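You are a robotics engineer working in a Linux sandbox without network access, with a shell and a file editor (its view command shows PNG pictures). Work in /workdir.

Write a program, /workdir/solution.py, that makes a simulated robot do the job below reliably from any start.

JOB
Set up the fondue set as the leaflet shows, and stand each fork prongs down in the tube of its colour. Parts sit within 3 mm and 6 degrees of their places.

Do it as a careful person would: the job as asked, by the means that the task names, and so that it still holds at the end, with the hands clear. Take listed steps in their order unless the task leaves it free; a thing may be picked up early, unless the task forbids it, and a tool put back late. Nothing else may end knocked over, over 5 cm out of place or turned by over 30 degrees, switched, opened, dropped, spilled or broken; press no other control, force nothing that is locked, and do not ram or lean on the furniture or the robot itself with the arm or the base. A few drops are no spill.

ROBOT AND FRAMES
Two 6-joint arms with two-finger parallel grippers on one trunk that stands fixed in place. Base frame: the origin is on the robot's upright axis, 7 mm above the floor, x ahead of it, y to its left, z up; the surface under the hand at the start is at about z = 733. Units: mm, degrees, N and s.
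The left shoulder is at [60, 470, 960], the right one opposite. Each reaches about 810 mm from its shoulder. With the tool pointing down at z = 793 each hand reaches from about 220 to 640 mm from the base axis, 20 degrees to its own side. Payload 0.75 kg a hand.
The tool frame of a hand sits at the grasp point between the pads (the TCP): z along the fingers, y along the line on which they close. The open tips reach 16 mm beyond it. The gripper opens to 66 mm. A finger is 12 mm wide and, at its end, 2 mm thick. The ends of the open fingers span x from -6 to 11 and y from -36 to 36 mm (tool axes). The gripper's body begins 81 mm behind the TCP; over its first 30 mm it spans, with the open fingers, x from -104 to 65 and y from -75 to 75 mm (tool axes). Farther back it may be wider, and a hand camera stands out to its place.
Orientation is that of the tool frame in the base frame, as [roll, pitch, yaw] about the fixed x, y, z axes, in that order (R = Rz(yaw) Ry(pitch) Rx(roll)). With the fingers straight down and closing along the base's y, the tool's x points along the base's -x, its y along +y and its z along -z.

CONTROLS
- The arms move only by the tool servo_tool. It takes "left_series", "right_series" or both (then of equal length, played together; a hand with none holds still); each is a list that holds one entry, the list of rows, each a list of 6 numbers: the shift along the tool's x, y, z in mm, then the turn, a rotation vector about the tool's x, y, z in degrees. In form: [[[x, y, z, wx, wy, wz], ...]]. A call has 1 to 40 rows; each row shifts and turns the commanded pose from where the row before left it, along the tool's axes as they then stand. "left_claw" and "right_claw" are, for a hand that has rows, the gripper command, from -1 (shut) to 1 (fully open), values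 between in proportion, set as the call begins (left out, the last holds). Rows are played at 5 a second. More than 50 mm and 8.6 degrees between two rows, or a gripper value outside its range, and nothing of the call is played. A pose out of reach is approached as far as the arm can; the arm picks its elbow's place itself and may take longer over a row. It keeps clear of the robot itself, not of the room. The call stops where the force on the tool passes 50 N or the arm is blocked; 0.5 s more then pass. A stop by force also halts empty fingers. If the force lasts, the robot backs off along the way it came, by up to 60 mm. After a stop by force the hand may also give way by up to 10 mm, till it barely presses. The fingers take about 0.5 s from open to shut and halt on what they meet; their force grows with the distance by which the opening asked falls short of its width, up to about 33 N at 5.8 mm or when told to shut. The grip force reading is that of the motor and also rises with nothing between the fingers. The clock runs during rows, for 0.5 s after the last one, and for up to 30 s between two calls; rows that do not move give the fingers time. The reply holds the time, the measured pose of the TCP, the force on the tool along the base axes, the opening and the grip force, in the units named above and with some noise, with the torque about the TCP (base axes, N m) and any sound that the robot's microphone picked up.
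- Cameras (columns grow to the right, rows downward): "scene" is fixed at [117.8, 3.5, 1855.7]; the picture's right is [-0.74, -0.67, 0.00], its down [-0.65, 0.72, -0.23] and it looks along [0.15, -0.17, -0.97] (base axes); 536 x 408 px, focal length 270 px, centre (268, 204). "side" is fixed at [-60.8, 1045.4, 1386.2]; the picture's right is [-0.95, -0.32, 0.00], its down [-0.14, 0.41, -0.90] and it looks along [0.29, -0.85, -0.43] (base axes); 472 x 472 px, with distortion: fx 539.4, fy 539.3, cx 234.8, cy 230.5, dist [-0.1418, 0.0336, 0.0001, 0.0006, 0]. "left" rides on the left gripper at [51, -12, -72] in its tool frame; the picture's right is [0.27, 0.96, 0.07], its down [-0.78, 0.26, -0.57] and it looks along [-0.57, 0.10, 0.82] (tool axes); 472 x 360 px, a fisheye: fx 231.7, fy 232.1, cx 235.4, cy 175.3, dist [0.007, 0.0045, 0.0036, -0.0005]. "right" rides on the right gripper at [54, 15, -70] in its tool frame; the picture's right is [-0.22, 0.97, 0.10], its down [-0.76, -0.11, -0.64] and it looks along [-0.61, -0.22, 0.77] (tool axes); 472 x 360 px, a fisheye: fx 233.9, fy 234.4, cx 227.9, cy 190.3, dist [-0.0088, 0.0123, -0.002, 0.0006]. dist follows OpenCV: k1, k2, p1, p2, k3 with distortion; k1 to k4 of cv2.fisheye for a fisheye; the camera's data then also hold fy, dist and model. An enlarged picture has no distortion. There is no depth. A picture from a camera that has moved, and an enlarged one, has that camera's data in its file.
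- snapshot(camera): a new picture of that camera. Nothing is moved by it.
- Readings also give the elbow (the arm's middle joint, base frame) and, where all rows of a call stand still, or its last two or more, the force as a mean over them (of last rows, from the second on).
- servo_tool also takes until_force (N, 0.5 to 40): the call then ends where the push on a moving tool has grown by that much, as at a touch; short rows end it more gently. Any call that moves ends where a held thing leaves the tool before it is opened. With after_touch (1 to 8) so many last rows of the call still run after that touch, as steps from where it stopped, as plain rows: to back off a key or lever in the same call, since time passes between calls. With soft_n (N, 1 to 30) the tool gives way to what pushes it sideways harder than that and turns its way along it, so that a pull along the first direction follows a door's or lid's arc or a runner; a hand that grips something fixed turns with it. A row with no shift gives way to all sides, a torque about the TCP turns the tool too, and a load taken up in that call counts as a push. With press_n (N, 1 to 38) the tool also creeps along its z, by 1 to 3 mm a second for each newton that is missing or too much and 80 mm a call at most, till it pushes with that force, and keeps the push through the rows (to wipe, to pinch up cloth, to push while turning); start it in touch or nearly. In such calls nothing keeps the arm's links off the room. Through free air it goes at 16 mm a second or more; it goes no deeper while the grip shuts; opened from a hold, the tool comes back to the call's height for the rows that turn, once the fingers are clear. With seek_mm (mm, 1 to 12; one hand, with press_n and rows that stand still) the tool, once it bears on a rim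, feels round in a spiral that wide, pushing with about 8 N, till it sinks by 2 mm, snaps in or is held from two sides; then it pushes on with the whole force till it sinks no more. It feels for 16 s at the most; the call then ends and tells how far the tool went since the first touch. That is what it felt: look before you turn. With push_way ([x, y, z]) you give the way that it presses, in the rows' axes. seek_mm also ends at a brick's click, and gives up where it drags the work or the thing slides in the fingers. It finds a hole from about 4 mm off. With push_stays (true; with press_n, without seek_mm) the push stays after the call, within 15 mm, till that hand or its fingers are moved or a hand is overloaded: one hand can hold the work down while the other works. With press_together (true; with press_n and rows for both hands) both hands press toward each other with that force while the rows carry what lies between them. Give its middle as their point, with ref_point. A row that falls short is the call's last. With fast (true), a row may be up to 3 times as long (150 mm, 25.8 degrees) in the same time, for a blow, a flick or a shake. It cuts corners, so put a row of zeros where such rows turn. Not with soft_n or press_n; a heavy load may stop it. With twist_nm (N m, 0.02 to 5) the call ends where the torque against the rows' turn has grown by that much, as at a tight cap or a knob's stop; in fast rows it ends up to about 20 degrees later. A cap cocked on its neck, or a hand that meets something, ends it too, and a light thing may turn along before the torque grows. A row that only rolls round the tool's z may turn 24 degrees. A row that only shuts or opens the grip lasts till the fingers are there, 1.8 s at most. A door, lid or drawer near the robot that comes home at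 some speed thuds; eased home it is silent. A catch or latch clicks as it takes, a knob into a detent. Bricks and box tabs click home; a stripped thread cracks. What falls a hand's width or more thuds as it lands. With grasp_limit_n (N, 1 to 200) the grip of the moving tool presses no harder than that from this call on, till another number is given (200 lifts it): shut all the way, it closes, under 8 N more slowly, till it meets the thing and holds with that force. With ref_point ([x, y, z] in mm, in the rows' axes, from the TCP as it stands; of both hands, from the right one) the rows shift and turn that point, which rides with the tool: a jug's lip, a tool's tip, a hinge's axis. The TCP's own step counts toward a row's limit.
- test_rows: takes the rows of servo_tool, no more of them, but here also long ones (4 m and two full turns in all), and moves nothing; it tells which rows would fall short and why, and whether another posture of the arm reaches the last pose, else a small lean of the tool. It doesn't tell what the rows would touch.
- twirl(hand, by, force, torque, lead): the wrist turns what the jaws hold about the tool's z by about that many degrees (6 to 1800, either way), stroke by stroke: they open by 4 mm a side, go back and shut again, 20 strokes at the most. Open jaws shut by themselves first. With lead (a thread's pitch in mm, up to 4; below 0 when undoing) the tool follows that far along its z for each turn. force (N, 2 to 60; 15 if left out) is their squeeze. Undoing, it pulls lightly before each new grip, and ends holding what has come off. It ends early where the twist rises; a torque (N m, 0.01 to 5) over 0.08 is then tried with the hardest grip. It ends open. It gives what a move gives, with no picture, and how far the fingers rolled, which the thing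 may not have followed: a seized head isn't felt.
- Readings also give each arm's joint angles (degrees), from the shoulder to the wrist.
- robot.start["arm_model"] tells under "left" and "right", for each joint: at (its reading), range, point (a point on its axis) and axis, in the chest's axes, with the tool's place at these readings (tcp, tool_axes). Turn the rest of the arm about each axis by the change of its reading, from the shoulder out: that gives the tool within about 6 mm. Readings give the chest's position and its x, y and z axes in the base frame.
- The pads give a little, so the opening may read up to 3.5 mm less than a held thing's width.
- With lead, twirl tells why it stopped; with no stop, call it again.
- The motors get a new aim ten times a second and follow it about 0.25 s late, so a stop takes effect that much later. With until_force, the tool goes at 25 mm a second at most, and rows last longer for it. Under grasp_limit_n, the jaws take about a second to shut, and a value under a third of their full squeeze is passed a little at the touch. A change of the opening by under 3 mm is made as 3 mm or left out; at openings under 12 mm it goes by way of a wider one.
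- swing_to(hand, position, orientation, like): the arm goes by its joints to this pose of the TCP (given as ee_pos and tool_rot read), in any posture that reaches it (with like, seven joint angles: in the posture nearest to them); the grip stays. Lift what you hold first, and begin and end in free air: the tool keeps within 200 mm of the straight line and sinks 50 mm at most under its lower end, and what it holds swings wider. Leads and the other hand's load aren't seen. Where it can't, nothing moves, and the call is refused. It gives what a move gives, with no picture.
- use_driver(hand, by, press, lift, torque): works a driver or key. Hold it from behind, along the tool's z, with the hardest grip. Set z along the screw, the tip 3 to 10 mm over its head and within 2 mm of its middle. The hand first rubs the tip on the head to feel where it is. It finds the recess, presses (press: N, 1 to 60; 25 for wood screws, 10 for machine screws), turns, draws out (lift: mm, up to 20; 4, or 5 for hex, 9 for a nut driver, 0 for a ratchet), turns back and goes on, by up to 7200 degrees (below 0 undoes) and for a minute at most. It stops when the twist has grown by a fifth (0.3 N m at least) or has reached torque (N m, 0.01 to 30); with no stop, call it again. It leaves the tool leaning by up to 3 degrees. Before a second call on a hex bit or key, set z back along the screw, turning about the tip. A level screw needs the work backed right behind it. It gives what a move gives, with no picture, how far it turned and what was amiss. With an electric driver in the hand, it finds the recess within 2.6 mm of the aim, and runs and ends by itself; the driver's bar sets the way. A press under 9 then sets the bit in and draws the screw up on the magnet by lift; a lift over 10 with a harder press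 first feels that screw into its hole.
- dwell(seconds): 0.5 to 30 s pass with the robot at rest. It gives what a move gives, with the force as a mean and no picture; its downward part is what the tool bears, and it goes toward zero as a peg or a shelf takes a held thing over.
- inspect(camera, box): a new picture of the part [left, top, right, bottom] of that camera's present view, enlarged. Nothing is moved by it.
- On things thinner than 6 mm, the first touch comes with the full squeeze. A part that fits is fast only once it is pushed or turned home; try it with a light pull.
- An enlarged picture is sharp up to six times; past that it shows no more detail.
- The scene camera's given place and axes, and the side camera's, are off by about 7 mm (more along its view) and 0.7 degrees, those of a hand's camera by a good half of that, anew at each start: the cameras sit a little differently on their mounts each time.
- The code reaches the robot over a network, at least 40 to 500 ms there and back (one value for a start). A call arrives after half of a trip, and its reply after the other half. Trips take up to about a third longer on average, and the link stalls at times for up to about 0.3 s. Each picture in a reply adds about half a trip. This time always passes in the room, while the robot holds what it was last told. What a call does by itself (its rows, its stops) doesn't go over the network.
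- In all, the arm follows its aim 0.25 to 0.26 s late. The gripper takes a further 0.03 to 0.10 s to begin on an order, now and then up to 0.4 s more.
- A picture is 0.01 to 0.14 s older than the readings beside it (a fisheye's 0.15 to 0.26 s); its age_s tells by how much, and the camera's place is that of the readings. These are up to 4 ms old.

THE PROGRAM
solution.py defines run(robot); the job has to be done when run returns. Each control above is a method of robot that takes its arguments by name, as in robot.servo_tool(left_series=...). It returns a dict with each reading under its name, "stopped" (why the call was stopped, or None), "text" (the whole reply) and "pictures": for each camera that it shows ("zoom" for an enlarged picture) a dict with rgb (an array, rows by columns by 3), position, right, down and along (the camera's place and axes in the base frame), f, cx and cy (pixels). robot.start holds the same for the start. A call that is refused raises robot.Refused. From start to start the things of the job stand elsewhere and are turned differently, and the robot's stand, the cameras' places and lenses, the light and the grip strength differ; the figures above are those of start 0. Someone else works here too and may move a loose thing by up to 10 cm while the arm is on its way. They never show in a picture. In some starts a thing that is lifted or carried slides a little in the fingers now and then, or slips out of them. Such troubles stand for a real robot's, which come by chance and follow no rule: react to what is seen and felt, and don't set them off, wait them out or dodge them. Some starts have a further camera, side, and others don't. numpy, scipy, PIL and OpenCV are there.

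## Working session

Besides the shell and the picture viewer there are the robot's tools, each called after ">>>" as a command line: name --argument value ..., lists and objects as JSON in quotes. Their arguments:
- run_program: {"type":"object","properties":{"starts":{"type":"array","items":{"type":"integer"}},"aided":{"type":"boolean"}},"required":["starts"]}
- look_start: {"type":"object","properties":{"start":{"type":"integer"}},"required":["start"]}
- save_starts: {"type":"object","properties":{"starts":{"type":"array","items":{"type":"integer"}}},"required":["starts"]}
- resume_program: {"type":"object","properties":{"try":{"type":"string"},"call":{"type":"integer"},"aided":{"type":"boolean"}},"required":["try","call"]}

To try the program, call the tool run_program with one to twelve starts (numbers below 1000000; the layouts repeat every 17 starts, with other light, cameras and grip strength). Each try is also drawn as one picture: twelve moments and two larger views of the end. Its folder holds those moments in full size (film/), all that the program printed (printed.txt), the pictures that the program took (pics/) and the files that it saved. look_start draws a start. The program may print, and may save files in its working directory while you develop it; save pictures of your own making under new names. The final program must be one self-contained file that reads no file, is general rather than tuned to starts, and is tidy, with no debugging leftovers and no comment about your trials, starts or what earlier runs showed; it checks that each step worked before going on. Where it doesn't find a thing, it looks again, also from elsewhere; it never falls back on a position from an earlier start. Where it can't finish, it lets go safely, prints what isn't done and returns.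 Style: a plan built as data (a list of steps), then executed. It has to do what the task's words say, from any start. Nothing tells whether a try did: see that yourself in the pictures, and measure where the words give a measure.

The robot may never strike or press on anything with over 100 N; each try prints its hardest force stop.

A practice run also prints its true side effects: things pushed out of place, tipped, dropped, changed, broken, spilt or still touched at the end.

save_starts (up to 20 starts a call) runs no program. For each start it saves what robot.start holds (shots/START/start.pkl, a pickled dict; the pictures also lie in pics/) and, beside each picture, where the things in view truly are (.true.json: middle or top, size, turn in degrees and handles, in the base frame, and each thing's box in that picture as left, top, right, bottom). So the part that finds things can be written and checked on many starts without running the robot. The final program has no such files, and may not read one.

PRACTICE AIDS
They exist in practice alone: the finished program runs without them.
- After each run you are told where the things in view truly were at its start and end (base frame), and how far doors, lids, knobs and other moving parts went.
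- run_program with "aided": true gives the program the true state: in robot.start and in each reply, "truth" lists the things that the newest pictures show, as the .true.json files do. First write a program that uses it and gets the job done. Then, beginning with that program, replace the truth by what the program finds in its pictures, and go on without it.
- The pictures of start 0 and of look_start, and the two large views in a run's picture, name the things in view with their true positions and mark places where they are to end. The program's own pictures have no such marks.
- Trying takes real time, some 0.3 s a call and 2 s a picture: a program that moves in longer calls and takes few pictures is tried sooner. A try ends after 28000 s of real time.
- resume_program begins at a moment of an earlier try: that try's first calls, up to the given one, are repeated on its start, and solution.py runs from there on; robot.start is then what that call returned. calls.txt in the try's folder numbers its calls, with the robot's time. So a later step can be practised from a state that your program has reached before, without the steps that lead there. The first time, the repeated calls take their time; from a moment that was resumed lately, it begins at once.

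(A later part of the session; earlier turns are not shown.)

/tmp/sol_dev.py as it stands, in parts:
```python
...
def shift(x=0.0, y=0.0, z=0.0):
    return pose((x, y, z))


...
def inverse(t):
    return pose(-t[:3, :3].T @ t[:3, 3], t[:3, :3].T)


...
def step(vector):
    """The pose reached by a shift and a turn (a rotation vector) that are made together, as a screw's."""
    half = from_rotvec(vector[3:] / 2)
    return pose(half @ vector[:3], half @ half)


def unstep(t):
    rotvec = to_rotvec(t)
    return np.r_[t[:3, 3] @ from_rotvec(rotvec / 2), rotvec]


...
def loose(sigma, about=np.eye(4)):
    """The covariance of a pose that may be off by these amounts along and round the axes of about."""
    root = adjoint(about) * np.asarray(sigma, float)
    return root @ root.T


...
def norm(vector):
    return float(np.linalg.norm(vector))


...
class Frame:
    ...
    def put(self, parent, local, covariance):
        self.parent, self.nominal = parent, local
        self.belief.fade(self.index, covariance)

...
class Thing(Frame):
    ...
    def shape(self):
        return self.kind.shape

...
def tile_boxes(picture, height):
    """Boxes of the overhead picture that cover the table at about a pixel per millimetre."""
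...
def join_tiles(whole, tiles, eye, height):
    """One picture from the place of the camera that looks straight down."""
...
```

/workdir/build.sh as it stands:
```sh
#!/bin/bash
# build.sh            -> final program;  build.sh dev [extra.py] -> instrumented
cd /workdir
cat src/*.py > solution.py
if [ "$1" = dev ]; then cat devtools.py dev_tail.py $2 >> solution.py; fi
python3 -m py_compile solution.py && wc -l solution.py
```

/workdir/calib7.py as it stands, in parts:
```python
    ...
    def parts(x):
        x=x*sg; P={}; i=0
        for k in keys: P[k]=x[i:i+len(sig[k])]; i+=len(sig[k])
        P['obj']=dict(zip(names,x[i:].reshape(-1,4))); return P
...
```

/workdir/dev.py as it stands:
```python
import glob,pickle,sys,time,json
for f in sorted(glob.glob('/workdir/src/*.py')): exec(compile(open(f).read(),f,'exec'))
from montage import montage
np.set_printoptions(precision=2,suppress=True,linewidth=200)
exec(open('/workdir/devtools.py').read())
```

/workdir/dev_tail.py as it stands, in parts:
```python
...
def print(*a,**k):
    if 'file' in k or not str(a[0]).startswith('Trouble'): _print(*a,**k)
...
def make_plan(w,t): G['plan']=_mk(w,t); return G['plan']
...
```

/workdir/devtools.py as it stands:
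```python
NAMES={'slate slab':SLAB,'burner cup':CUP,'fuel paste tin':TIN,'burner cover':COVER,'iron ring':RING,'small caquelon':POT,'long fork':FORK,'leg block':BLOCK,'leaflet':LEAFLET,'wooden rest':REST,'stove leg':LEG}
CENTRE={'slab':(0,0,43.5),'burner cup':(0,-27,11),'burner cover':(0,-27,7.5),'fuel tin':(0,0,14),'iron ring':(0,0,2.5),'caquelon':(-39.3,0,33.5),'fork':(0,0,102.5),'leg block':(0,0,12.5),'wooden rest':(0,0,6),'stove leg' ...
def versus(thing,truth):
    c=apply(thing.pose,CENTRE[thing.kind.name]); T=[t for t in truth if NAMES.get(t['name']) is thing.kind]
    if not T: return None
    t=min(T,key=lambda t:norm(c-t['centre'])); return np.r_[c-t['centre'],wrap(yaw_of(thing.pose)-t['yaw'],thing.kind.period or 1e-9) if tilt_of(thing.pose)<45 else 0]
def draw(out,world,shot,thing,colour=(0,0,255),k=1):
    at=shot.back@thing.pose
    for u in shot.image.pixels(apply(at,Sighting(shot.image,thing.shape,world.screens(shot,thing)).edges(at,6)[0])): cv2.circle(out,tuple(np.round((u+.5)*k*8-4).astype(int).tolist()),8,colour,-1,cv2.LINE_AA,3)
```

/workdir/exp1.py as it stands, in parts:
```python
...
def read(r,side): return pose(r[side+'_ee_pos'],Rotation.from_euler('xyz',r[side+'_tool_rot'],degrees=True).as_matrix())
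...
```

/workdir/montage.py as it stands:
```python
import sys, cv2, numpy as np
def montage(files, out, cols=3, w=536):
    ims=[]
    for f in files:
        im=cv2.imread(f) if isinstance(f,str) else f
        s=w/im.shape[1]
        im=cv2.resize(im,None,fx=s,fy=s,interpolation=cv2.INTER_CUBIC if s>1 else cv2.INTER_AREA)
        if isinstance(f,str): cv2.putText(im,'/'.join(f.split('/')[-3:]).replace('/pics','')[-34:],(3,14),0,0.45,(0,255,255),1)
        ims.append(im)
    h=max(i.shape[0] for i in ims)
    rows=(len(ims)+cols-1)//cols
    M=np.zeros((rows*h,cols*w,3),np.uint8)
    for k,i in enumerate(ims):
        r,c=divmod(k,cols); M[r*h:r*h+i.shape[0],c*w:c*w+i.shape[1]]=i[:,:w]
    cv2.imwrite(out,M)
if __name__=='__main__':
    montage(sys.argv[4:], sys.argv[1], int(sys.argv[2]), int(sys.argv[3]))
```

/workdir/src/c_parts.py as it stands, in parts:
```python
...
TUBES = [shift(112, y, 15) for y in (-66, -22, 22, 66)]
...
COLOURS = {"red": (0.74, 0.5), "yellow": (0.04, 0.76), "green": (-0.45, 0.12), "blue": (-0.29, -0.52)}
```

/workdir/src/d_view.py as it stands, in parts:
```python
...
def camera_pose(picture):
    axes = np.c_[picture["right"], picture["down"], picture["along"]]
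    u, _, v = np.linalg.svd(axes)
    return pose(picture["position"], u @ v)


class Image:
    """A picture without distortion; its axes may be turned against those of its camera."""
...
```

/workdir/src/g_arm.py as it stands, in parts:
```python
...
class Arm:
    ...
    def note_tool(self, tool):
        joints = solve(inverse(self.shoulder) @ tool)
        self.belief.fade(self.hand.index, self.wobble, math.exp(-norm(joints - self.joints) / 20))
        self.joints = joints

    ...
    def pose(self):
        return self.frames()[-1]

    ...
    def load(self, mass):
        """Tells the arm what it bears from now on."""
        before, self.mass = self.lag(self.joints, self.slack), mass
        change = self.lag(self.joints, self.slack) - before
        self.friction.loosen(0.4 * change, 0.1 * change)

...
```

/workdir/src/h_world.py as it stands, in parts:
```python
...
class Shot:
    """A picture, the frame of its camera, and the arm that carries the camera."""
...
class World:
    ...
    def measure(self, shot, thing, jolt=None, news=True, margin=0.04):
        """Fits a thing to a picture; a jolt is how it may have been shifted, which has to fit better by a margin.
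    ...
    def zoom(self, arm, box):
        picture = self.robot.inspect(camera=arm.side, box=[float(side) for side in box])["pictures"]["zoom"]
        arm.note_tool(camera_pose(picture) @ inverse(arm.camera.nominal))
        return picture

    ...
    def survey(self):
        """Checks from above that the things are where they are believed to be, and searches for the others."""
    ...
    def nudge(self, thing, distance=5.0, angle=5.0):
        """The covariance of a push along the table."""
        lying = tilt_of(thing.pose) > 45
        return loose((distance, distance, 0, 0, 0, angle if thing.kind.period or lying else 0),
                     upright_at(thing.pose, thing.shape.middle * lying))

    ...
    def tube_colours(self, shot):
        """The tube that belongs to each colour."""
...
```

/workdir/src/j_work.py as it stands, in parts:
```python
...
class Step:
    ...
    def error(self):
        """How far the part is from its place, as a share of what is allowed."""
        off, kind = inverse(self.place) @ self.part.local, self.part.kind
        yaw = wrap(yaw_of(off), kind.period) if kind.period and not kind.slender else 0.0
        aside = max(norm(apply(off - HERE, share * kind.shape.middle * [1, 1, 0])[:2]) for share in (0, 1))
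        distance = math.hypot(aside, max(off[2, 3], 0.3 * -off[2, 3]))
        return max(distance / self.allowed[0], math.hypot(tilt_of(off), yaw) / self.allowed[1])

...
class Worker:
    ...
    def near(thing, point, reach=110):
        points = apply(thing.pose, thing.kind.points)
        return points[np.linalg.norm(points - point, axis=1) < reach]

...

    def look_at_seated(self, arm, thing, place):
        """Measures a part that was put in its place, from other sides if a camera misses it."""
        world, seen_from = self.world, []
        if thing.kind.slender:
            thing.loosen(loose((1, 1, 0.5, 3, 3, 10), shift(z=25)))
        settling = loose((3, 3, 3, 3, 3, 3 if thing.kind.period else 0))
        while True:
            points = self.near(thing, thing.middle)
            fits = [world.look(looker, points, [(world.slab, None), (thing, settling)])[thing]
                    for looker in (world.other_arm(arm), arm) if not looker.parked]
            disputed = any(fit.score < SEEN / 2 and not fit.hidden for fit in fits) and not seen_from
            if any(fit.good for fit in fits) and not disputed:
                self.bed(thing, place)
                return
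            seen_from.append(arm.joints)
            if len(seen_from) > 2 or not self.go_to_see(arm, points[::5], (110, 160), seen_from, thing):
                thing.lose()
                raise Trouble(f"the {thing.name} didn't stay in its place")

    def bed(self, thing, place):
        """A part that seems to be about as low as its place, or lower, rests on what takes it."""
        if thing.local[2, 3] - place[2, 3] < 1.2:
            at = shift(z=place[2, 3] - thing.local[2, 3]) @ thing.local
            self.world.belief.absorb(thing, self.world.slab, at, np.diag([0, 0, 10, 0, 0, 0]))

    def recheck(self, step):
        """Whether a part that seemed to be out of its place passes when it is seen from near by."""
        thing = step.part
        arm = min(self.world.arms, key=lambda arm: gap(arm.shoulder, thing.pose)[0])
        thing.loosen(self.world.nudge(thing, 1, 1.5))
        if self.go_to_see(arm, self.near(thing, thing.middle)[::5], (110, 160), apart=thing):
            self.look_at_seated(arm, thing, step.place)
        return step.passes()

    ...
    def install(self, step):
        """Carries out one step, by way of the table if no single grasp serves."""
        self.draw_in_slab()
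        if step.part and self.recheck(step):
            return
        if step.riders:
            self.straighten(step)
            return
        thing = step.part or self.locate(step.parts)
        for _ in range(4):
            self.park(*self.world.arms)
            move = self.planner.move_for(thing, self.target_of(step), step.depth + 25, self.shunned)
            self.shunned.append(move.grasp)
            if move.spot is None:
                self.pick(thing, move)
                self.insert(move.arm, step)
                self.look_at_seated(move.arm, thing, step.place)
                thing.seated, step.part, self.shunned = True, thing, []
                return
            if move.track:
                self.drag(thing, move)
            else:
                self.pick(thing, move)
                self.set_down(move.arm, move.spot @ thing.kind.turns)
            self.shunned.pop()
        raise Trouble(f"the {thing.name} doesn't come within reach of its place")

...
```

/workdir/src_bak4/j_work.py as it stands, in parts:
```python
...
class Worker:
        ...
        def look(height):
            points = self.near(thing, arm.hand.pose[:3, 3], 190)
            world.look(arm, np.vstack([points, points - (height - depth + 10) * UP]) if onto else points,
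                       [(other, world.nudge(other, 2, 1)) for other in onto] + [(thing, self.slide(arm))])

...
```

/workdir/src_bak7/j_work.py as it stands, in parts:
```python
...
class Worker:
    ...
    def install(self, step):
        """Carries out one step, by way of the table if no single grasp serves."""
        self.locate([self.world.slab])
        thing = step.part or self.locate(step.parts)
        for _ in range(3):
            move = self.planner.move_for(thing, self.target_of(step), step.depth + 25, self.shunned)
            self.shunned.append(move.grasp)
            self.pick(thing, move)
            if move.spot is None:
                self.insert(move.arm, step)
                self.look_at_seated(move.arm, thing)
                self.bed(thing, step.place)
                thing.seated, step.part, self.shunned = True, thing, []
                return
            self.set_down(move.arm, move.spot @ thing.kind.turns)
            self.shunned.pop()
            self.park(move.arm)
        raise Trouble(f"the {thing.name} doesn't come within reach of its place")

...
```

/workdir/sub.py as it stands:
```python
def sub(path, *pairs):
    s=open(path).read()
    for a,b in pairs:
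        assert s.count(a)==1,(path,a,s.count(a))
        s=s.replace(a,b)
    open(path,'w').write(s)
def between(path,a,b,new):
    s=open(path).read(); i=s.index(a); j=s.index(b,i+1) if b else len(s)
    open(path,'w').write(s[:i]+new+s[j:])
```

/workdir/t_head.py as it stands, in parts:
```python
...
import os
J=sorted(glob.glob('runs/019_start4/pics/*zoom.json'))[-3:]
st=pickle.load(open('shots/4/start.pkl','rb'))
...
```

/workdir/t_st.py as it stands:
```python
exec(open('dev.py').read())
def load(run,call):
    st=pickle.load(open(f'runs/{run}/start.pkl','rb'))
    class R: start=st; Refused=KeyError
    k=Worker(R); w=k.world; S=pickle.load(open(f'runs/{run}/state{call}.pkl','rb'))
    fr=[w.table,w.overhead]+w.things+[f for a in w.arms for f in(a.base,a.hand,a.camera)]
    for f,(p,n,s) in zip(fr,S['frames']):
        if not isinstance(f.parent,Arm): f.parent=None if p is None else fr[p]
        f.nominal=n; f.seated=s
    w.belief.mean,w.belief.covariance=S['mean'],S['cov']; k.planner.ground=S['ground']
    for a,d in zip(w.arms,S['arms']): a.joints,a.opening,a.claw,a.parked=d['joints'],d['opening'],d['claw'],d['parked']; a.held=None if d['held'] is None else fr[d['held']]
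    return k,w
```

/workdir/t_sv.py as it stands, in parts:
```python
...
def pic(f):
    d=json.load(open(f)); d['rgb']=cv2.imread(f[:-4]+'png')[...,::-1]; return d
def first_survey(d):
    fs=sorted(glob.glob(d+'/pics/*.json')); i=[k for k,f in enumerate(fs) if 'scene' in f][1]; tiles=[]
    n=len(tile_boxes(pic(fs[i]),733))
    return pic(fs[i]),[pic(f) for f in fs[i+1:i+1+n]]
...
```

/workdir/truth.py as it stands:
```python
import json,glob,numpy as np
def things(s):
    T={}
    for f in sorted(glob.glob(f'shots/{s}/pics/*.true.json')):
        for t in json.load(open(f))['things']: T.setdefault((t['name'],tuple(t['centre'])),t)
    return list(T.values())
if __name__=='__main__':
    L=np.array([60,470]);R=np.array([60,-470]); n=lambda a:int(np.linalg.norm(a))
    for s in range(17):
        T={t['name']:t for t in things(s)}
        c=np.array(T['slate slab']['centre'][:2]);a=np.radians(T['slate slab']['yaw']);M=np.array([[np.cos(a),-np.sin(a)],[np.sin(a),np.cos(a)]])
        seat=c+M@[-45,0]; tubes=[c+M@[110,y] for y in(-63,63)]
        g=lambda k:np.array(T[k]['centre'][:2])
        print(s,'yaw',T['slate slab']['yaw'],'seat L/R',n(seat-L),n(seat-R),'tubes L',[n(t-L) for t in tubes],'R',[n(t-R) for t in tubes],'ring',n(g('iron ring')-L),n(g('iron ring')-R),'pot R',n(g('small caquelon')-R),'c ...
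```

```bash
cd /workdir && grep -n "iron ring\|survey" runs/064_start126/log.txt | sed -n '/MOVE iron/,$p' | grep -v "tilt [0-9.]* true" | sed 's/survey.*\(ring[^,]*\).*/survey \1/' | cut -c1-170 | tail -48
```

```text
666:  834 #520    pic 129 iron ring score 0.89 len 742 d [-0.1 -0.5 -0.8 -0.1 -0.1  0. ] 
668:  845 #522 MOVE iron ring right cost 15.7 grasp 82 [ 418.7 -303.2  754.6] DRAG real 1085
670:  868 #525    pic 130 iron ring score 0.83 len 298 d [ 0.3  0.   0.2 -0.1 -0.1 -0.1] 
677:  876 #532    pic 131 iron ring score 0.77 len 108 d [-0.2  0.1  0.1 -0.  -0.   0. ] 
678:  876 #532    pic 132 iron ring score 0.96 len 8 d [ 0.   0.  -0.1  0.  -0.  -0. ] 
695:  906 #548    pic 133 iron ring score 0.86 len 549 d [ 1.2  1.4  1.3  1.4  0.4 -0.5] 
697:  912 #549 MOVE iron ring right cost 7.0 grasp 52 final  real 1161
699:  924 #553    pic 134 iron ring score 0.88 len 339 d [0.1 0.1 0.3 0.  0.1 0. ] 
700:  924 #553    pic 135 iron ring score 0.84 len 160 d [ 0.1  0.1  0.2  0.1  0.1 -0.1] 
706:  932 #559    pic 136 iron ring score 0.89 len 377 d [ 0.1  0.1  0.  -0.  -0.   0. ] 
707:  932 #559    pic 137 iron ring score 0.88 len 200 d [ 0. -0.  0.  0.  0. -0.] 
715:  943 #566    pic 138 iron ring score 0.83 len 357 d [ 1.4  0.  -0.3  0.  -0.1 -0.3] 
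716:  943 #566    pic 139 iron ring score 0.79 len 187 d [-0.  0. -0.  0.  0. -0.] 
726:  974 #573    pic 141 iron ring score 0.81 len 564 d [-0.3  0.5 -0.2 -0.   0.  -0.1] 
736:  974 #575    pic 142 iron ring score 0.83 len 343 d [-0.  0. -0.  0. -0. -0.] 
737:  974 #575    pic 143 iron ring score 0.81 len 374 d [-0.  0. -0.  0. -0. -0.] 
747:  986 #580    pic 144 iron ring score 0.79 len 591 d [-0.1 -0.  -0.2 -0.  -0.  -0. ] 
757:  986 #582    pic 145 iron ring score 0.81 len 341 d [-0.  0. -0.  0. -0. -0.] 
758:  986 #582    pic 146 iron ring score 0.81 len 374 d [-0.  0. -0.  0. -0. -0.] 
775: 1003 #593    pic 147 iron ring score 0.80 len 577 d [-0.1  0.1  0.  -0.   0.  -0. ] 
785: 1003 #595    pic 148 iron ring score 0.86 len 315 d [-0.  -0.  -0.2  0.2  0.  -0.1] 
786: 1003 #595    pic 149 iron ring score 0.86 len 349 d [ 0.   0.   0.1  0.  -0.  -0.1] 
796: 1010 #598    pic 150 iron ring score 0.81 len 547 d [-0.1  0.2 -0.1 -0.2  0.   0.1] 
806: 1010 #600    pic 151 iron ring score 0.86 len 314 d [ 0. -0.  0.  0. -0. -0.] 
807: 1010 #600    pic 152 iron ring score 0.86 len 305 d [-0. -0. -0.  0. -0. -0.] 
812: 1022 #604    pic 153 iron ring score 0.81 len 620 d [-0.6 -0.4 -0.6  0.  -0.1  0. ] 
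816: 1022 #606    pic 154 iron ring score 0.78 len 320 d [ 0.7  0.3 -0.1  0.1 -0.  -0.1] 
817: 1022 #606    pic 155 iron ring score 0.78 len 425 d [ 0. -0.  0.  0.  0.  0.] 
819: 1022 #606 DONE iron ring error 0.11 [ 0.2  0.  -0.7  0.1 -0.1 -0.1] true [-45.2   0.8  99.5] yaw 119 tilt 0 belief-true [ 0.4 -0.8 -0.7]
820: 1041 #617 survey ring* 0.62/1046
883: 1147 #671    pic 172 iron ring score 0.62 len 555 d [-0.1  0.  -0.   0.  -0.   0. ] 
888: 1147 #673    pic 173 iron ring score 0.89 len 67 d [ 0.1  0.  -0.   0.  -0.  -0. ] 
889: 1147 #673    pic 174 iron ring score 0.90 len 72 d [-0.  0.  0.  0.  0. -0.] 
898: 1158 #678    pic 175 iron ring score 0.62 len 472 d [-0. -0.  0. -0. -0.  0.] 
903: 1158 #680    pic 176 iron ring score 0.89 len 84 d [ 0.  0. -0.  0. -0. -0.] 
904: 1158 #680    pic 177 iron ring score 0.88 len 85 d [-0.  0. -0.  0. -0. -0.] 
922: 1174 #693    pic 178 iron ring score 0.59 len 334 d [-0. -0. -0.  0. -0. -0.] 
929: 1174 #695    pic 179 iron ring score 0.90 len 82 d [-0.  0.  0.  0.  0.  0.] 
930: 1174 #695    pic 180 iron ring score 0.88 len 87 d [-0. -0.  0.  0.  0.  0.] 
938: 1174 #696    pic 181 iron ring score 0.56 len 336 d [-0. -0. -0. -0. -0. -0.] 
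943: 1174 #698    pic 182 iron ring score 0.90 len 82 d [-0. -0.  0.  0.  0.  0.] 
944: 1174 #698    pic 183 iron ring score 0.88 len 86 d [-0. -0.  0. -0.  0.  0.] 
957: 1205 #714 survey ring* 0.73/494
1069: 1381 #810 survey ring* 0.74/494
1182: 1544 #907 survey ring* 0.72/494
1296: 1718 #1003 survey ring* 0.72/494
1411: 1889 #1100 survey ring* 0.72/494
1418: 1889 #1100 FINAL iron ring tries 2 error 0.08 true [-45.2   0.8  99.5] yaw 120 tilt 0 belief-true [ 0.3 -0.8 -0.7]
```

```bash
cd /workdir && grep -n "^RING" -A12 src/c_parts.py && cat > t_126.py <<'E'
__name__='x'
exec(open('t_sv.py').read())
d='runs/062_start126'
class R: start=pickle.load(open('runs/064_start126/start.pkl','rb')); Refused=KeyError
k=Worker(R); w=k.world
fs=sorted(glob.glob(d+'/pics/*.json'),key=lambda f:int(os.path.basename(f).split('_')[0])); I=[i for i,f in enumerate(fs) if 'scene' in f][1:]
def shot_at(i):
    n=len(tile_boxes(pic(fs[i]),w.table.pose[2,3])); T=[pic(f) for f in fs[i+1:i+1+n]]; T=[t for t in T if norm(np.subtract(t['position'],pic(fs[i])['position']))<1]
    return Shot(join_tiles(pic(fs[i]),T,w.overhead.pose,w.table.pose[2,3]),w.overhead)
for a in w.arms: a.parked=True
w.top_shot=lambda:shot_at(I[0]); s=w.survey(); plan=make_plan(w,w.tube_colours(s))
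print([os.path.basename(fs[i]) for i in I])
legs=iter(w.legs)
for st in plan[:8]:
    st.part=next(legs) if len(st.parts)>1 else st.parts[0]; st.part.put(w.slab,st.place,loose((.3,.3,.3,.2,.2,.4))); st.part.seated=True
for i in I[-5:]:
    w.top_shot=lambda:shot_at(i); w.survey(); print(os.path.basename(fs[i]),[round(st.error(),2) for st in plan[:8]])
E
python3 t_126.py
```

```text
144:RING = Kind("iron ring", Shape(
145-    Round(HERE, 0, 5, 78, bore=50), *[Round(polar(66, a), 4, 5, 4, edges="top") for a in (90, 210, 330)]),
146-    period=120, mass=0.13, lookalikes=twists(range(-58, 60, 4)), thin=True,
147-    grasps=all_round(ring_pinches(), (-15, 15, 45, 75)))
148-
149-POT = Kind("caquelon", Shape(
150-    Round(HERE, 0, 7.3, 57, 60.7, edges="bottom flank"),
151-    Round(HERE, 7.3, 29, 60.7, 71.8, bore=61.5, edges="flank top"),
152-    Round(HERE, 29, 63.6, 71.8, 74, bore=70.9, edges="top bore flank"),
153-    Round(POT_HANDLE, 3, 22.3, 5.9, edges="flank"), Round(POT_HANDLE, 22.3, 82.8, 8.9)),
154-    mass=0.21, has_handle=True, lookalikes=HANDLE_TWISTS,
155-    grasps=all_round(pinches((71.9, 0, 54), POT_WALL @ X_AXIS, POT_WALL @ -UP, 3, 24, 10, FAR_LEANS),
156-                     range(-135, 136, 15)))
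['004_scene.json', '064_scene.json', '137_scene.json', '198_scene.json', '295_scene.json', '354_scene.json', '424_scene.json', '475_scene.json', '612_scene.json', '728_scene.json', '831_scene.json', '923_scene.json', '1028_scene.json', '1133_scene.json']
728_scene.json [0.0, 0.0, 0.0, 0.0, 0.0, 0.0, 0.0, 0.0]
831_scene.json [0.0, 0.0, 0.0, 0.0, 0.0, 0.0, 0.0, 0.0]
923_scene.json [0.0, 0.0, 0.0, 0.0, 0.0, 0.0, 0.0, 0.0]
1028_scene.json [0.0, 0.0, 0.0, 0.0, 0.0, 0.0, 0.0, 0.0]
1133_scene.json [0.0, 0.0, 0.0, 0.0, 0.0, 0.0, 0.0, 0.0]
```

```bash
cd /workdir && cat > t_126.py <<'E'
__name__='x'
exec(open('t_sv.py').read()); exec(open('t_st.py').read().split('\n',1)[1])
d='runs/062_start126'; k,w=load('064_start126',475)
fs=sorted(glob.glob(d+'/pics/*zoom.json'),key=lambda f:int(os.path.basename(f).split('_')[0]))
ims=[]
for f in fs:
    n=int(os.path.basename(f).split('_')[0]); p=json.load(open(f))
    if 585<n<728 and p['position'][2]<1500:
        print(n,np.round(p['position']).astype(int),end='; ')
        if p['position'][0]>400 and p['position'][1]>-330:
            im=cv2.imread(f[:-4]+'png'); cv2.putText(im,str(n),(10,50),0,1.6,(0,0,255),3); ims.append(im)
montage(ims,'v/m.png',7,200)
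E
python3 t_126.py
```

```text
593 [535 167 969]; 594 [ 629 -176  937]; 596 [ 629 -176  937]; 601 [535 166 969]; 602 [ 628 -176  936]; 603 [ 628 -176  936]; 607 [535 166 969]; 608 [ 627 -178  977]; 609 [ 627 -178  977]; 623 [ 507 -460  910]; 624 [ 507 -460  910]; 629 [ 506 -458  879]; 630 [ 506 -458  879]; 637 [ 510 -459  916]; 638 [ 510 -459  916]; 641 [ 423 -275  901]; 642 [ 423 -275  901]; 654 [ 423 -273  912]; 655 [ 423 -273  912]; 659 [ 350 -202  932]; 660 [ 350 -202  932]; 664 [ 351 -201  898]; 665 [ 351 -201  898]; 671 [ 352 -202  933]; 672 [ 352 -202  933]; 676 [ 548  170 1052]; 677 [ 548  170 1052]; 678 [ 631 -194 1021]; 680 [ 631 -194 1021]; 684 [ 548  170 1052]; 685 [ 633 -194 1001]; 686 [ 633 -194 1001]; 698 [ 548  170 1052]; 699 [ 634 -192  990]; 700 [ 634 -192  990]; 703 [ 548  170 1052]; 704 [ 634 -193  990]; 705 [ 634 -193  990]; 710 [ 548  170 1052]; 711 [ 634 -193  988]; 712 [ 634 -193  988]; 716 [ 548  170 1052]; 717 [ 633 -194  989]; 718 [ 633 -194  989]; 722 [ 548  170 1052]; 723 [ 631 -196 1031]; 724 [ 631 -196 1031]; 
```

View /workdir/v/m.png

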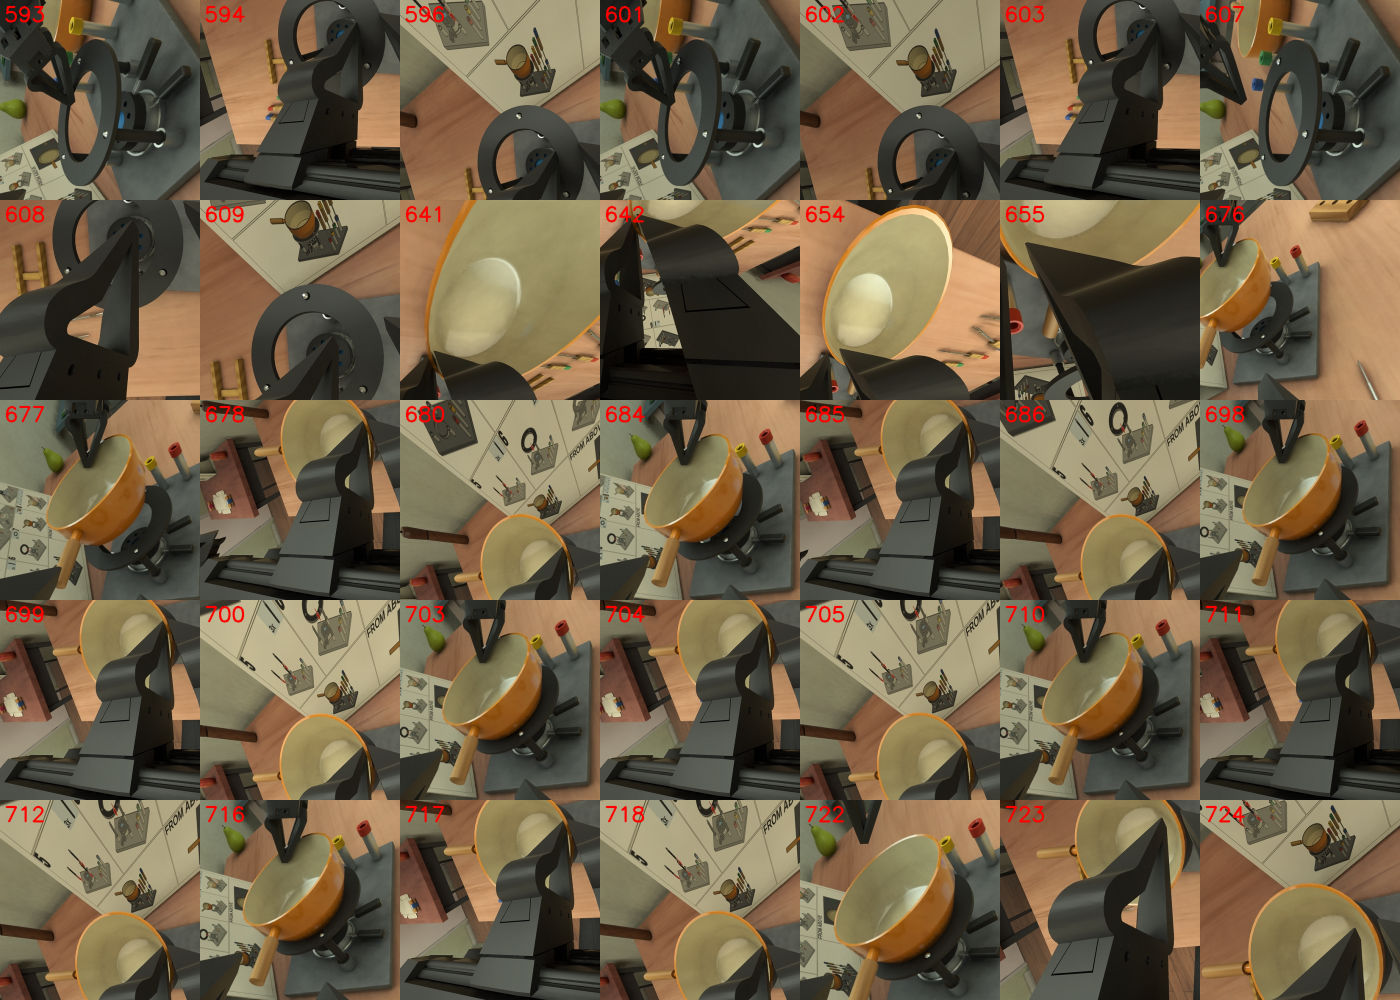

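```bash
cd /workdir && cat > t_126.py <<'E'
__name__='x'
exec(open('t_sv.py').read()); exec(open('t_st.py').read().split('\n',1)[1])
d='runs/062_start126'; k,w=load('064_start126',475)
plan=make_plan(w,dict(zip(COLOURS,TUBES))); legs=iter(w.legs); r,l=w.arms; l.held=None
for st in plan[:8]:
    st.part=next(legs) if len(st.parts)>1 else st.parts[0]; st.part.put(w.slab,st.place,loose((.2,.2,.2,.1,.1,.2))); st.part.seated=True
r.parked=l.parked=False; r.opening=3; l.opening=66
def shot(n,arm):
    p=pic(f'{d}/pics/{n}_zoom.json'); arm.note_tool(camera_pose(p)@inverse(arm.camera.nominal)); return Shot(Image(p),arm.camera,arm)
for n,m,h in((677,(678,680),32),(684,(685,686),14),(698,(699,700),1),(703,(704,705),0),(710,(711,712),0),(716,(717,718),0)):
    w.pot.put(w.slab,shift(z=h)@plan[7].place,loose((3,3,4,2,2,2))); R=[shot(i,r) for i in m]; s=shot(n,l)
    w.measure(s,w.slab); w.measure(s,w.pot)
    for q in [s]+R:
        f=w.measure(q,w.ring,w.nudge(w.ring,2,1) if q is s else None); w.measure(q,w.pot)
        print(n,'%.2f %d'%(f.score,f.length),'err %.2f'%plan[6].error(),unstep(inverse(plan[6].place)@w.ring.local))
E
python3 t_126.py
```

```text
677 0.65 553 err 0.04 [-0.02 -0.11 -0.13  0.04 -0.02 -0.  ]
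677 0.87 71 err 0.03 [ 0.04 -0.08 -0.16  0.04 -0.03  0.  ]
677 0.87 71 err 0.03 [ 0.06 -0.07 -0.17  0.04 -0.03  0.  ]
684 0.61 465 err 0.05 [ 0.06 -0.12 -0.18  0.04 -0.03 -0.  ]
684 0.89 72 err 0.05 [ 0.07 -0.12 -0.19  0.04 -0.03  0.  ]
684 0.89 72 err 0.05 [ 0.08 -0.11 -0.2   0.04 -0.04  0.  ]
698 0.55 336 err 0.05 [ 0.06 -0.14 -0.18  0.04 -0.04 -0.  ]
698 0.86 78 err 0.05 [ 0.07 -0.13 -0.19  0.04 -0.05 -0.  ]
698 0.88 78 err 0.05 [ 0.09 -0.12 -0.2   0.04 -0.05  0.  ]
703 0.56 338 err 0.06 [ 0.1  -0.16 -0.15  0.03 -0.04 -0.  ]
703 0.87 75 err 0.06 [ 0.1  -0.16 -0.16  0.03 -0.04 -0.  ]
703 0.89 75 err 0.06 [ 0.11 -0.15 -0.16  0.03 -0.04  0.  ]
710 0.48 340 err 0.99 [ 2.79  1.06 -0.12 -0.   -0.02 -0.  ]
710 0.37 77 err 0.99 [ 2.79  1.06 -0.12 -0.   -0.02 -0.  ]
710 0.26 77 err 1.00 [ 2.79  1.06 -0.12 -0.   -0.02 -0.  ]
716 0.44 340 err 1.11 [ 3.2   0.95 -0.08 -0.03  0.01 -0.08]
716 0.37 77 err 1.11 [ 3.2   0.95 -0.09 -0.03  0.01 -0.08]
716 0.37 77 err 1.12 [ 3.21  0.95 -0.09 -0.03  0.01 -0.08]
```

```bash
cd /workdir && python3 - <<'E'
import cv2,numpy as np,json
from montage import montage
d='runs/062_start126/pics/'
def P(n): p=json.load(open(d+'%d_zoom.json'%n)); p['im']=cv2.imread(d+'%d_zoom.png'%n); p['K']=np.array([[p['f'],0,p['cx']-.5],[0,p['f'],p['cy']-.5],[0,0,1]]); p['R']=np.array([p['right'],p['down'],p['along']]); return p
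a=P(703); ims=[]
for n in(703,710,716,722):
    b=P(n); H=a['K']@a['R']@b['R'].T@np.linalg.inv(b['K']); im=cv2.warpPerspective(b['im'],H,a['im'].shape[1::-1]); h=im.shape[0]
    ims.append(im[int(.3*h):int(.9*h),int(.25*h):int(.85*h)])
g=lambda i:(255*(i/255.)**.6).astype('u1')
montage([g(i) for i in ims[:3]]+[np.clip(128+4*(cv2.blur(i,(2,2)).astype(int)-cv2.blur(ims[0],(2,2))),0,255).astype('u1') for i in ims[1:]],'v/m.png',3,400)
E
```

```text
(no output)
```

View /workdir/v/m.png

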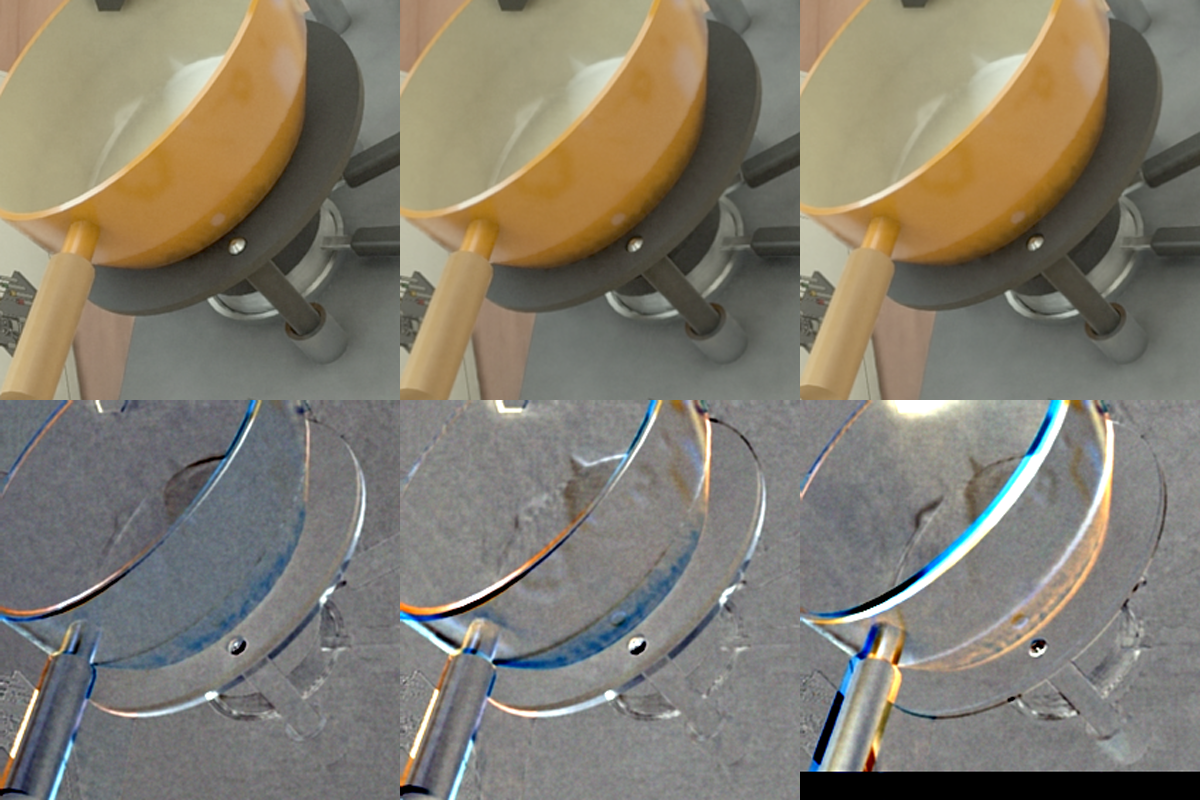

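```bash
cd /workdir && python3 - <<'E'
from sub import sub
sub('src/j_work.py',
('''    def look_at_seated(self, arm, thing, place):
        """Measures a part that was put in its place, from other sides if a camera misses it."""
''','''    def look_at_seated(self, arm, thing, step):
        """Measures a part that was put in its place, from other sides if a camera misses it.
        A thin part under it may have rocked, and is measured too."""
'''),
('''        while True:
            points = self.near(thing, thing.middle)
            fits = [world.look(looker, points, [(world.slab, None), (thing, settling)])[thing]
''','''        under = [(guide.part, world.nudge(guide.part, 2, 1)) for guide in step.guides if guide.part.kind.thin]
        while True:
            points = self.near(thing, thing.middle)
            fits = [world.look(looker, points, [(world.slab, None), *under, (thing, settling)])[thing]
'''),
('self.bed(thing, place)','self.bed(thing, step.place)'),
('self.look_at_seated(arm, thing, step.place)','self.look_at_seated(arm, thing, step)'),
('self.look_at_seated(move.arm, thing, step.place)','self.look_at_seated(move.arm, thing, step)'))
E
sed -i 's/(716,(717,718),0))/(716,(717,718),0),(722,(723,724),0))/; s/if q is s else None/if q is s or n==722 else None/' t_126.py; python3 t_126.py | tail -4
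```

```text
716 0.37 77 err 1.12 [ 3.21  0.95 -0.09 -0.03  0.01 -0.08]
722 0.57 287 err 0.32 [-0.66 -0.71 -0.08 -0.03  0.    0.1 ]
722 0.70 51 err 0.31 [-0.62 -0.69 -0.09 -0.03 -0.    0.09]
722 0.75 63 err 0.31 [-0.61 -0.68 -0.09 -0.03 -0.    0.1 ]
```

```bash
cd /workdir && ./build.sh && python3 lint.py && cp solution.py solution_v065.py
```

```text
2546 solution.py
unused def run 2533
unused arg outline eye
undefined {'trouble'}
```

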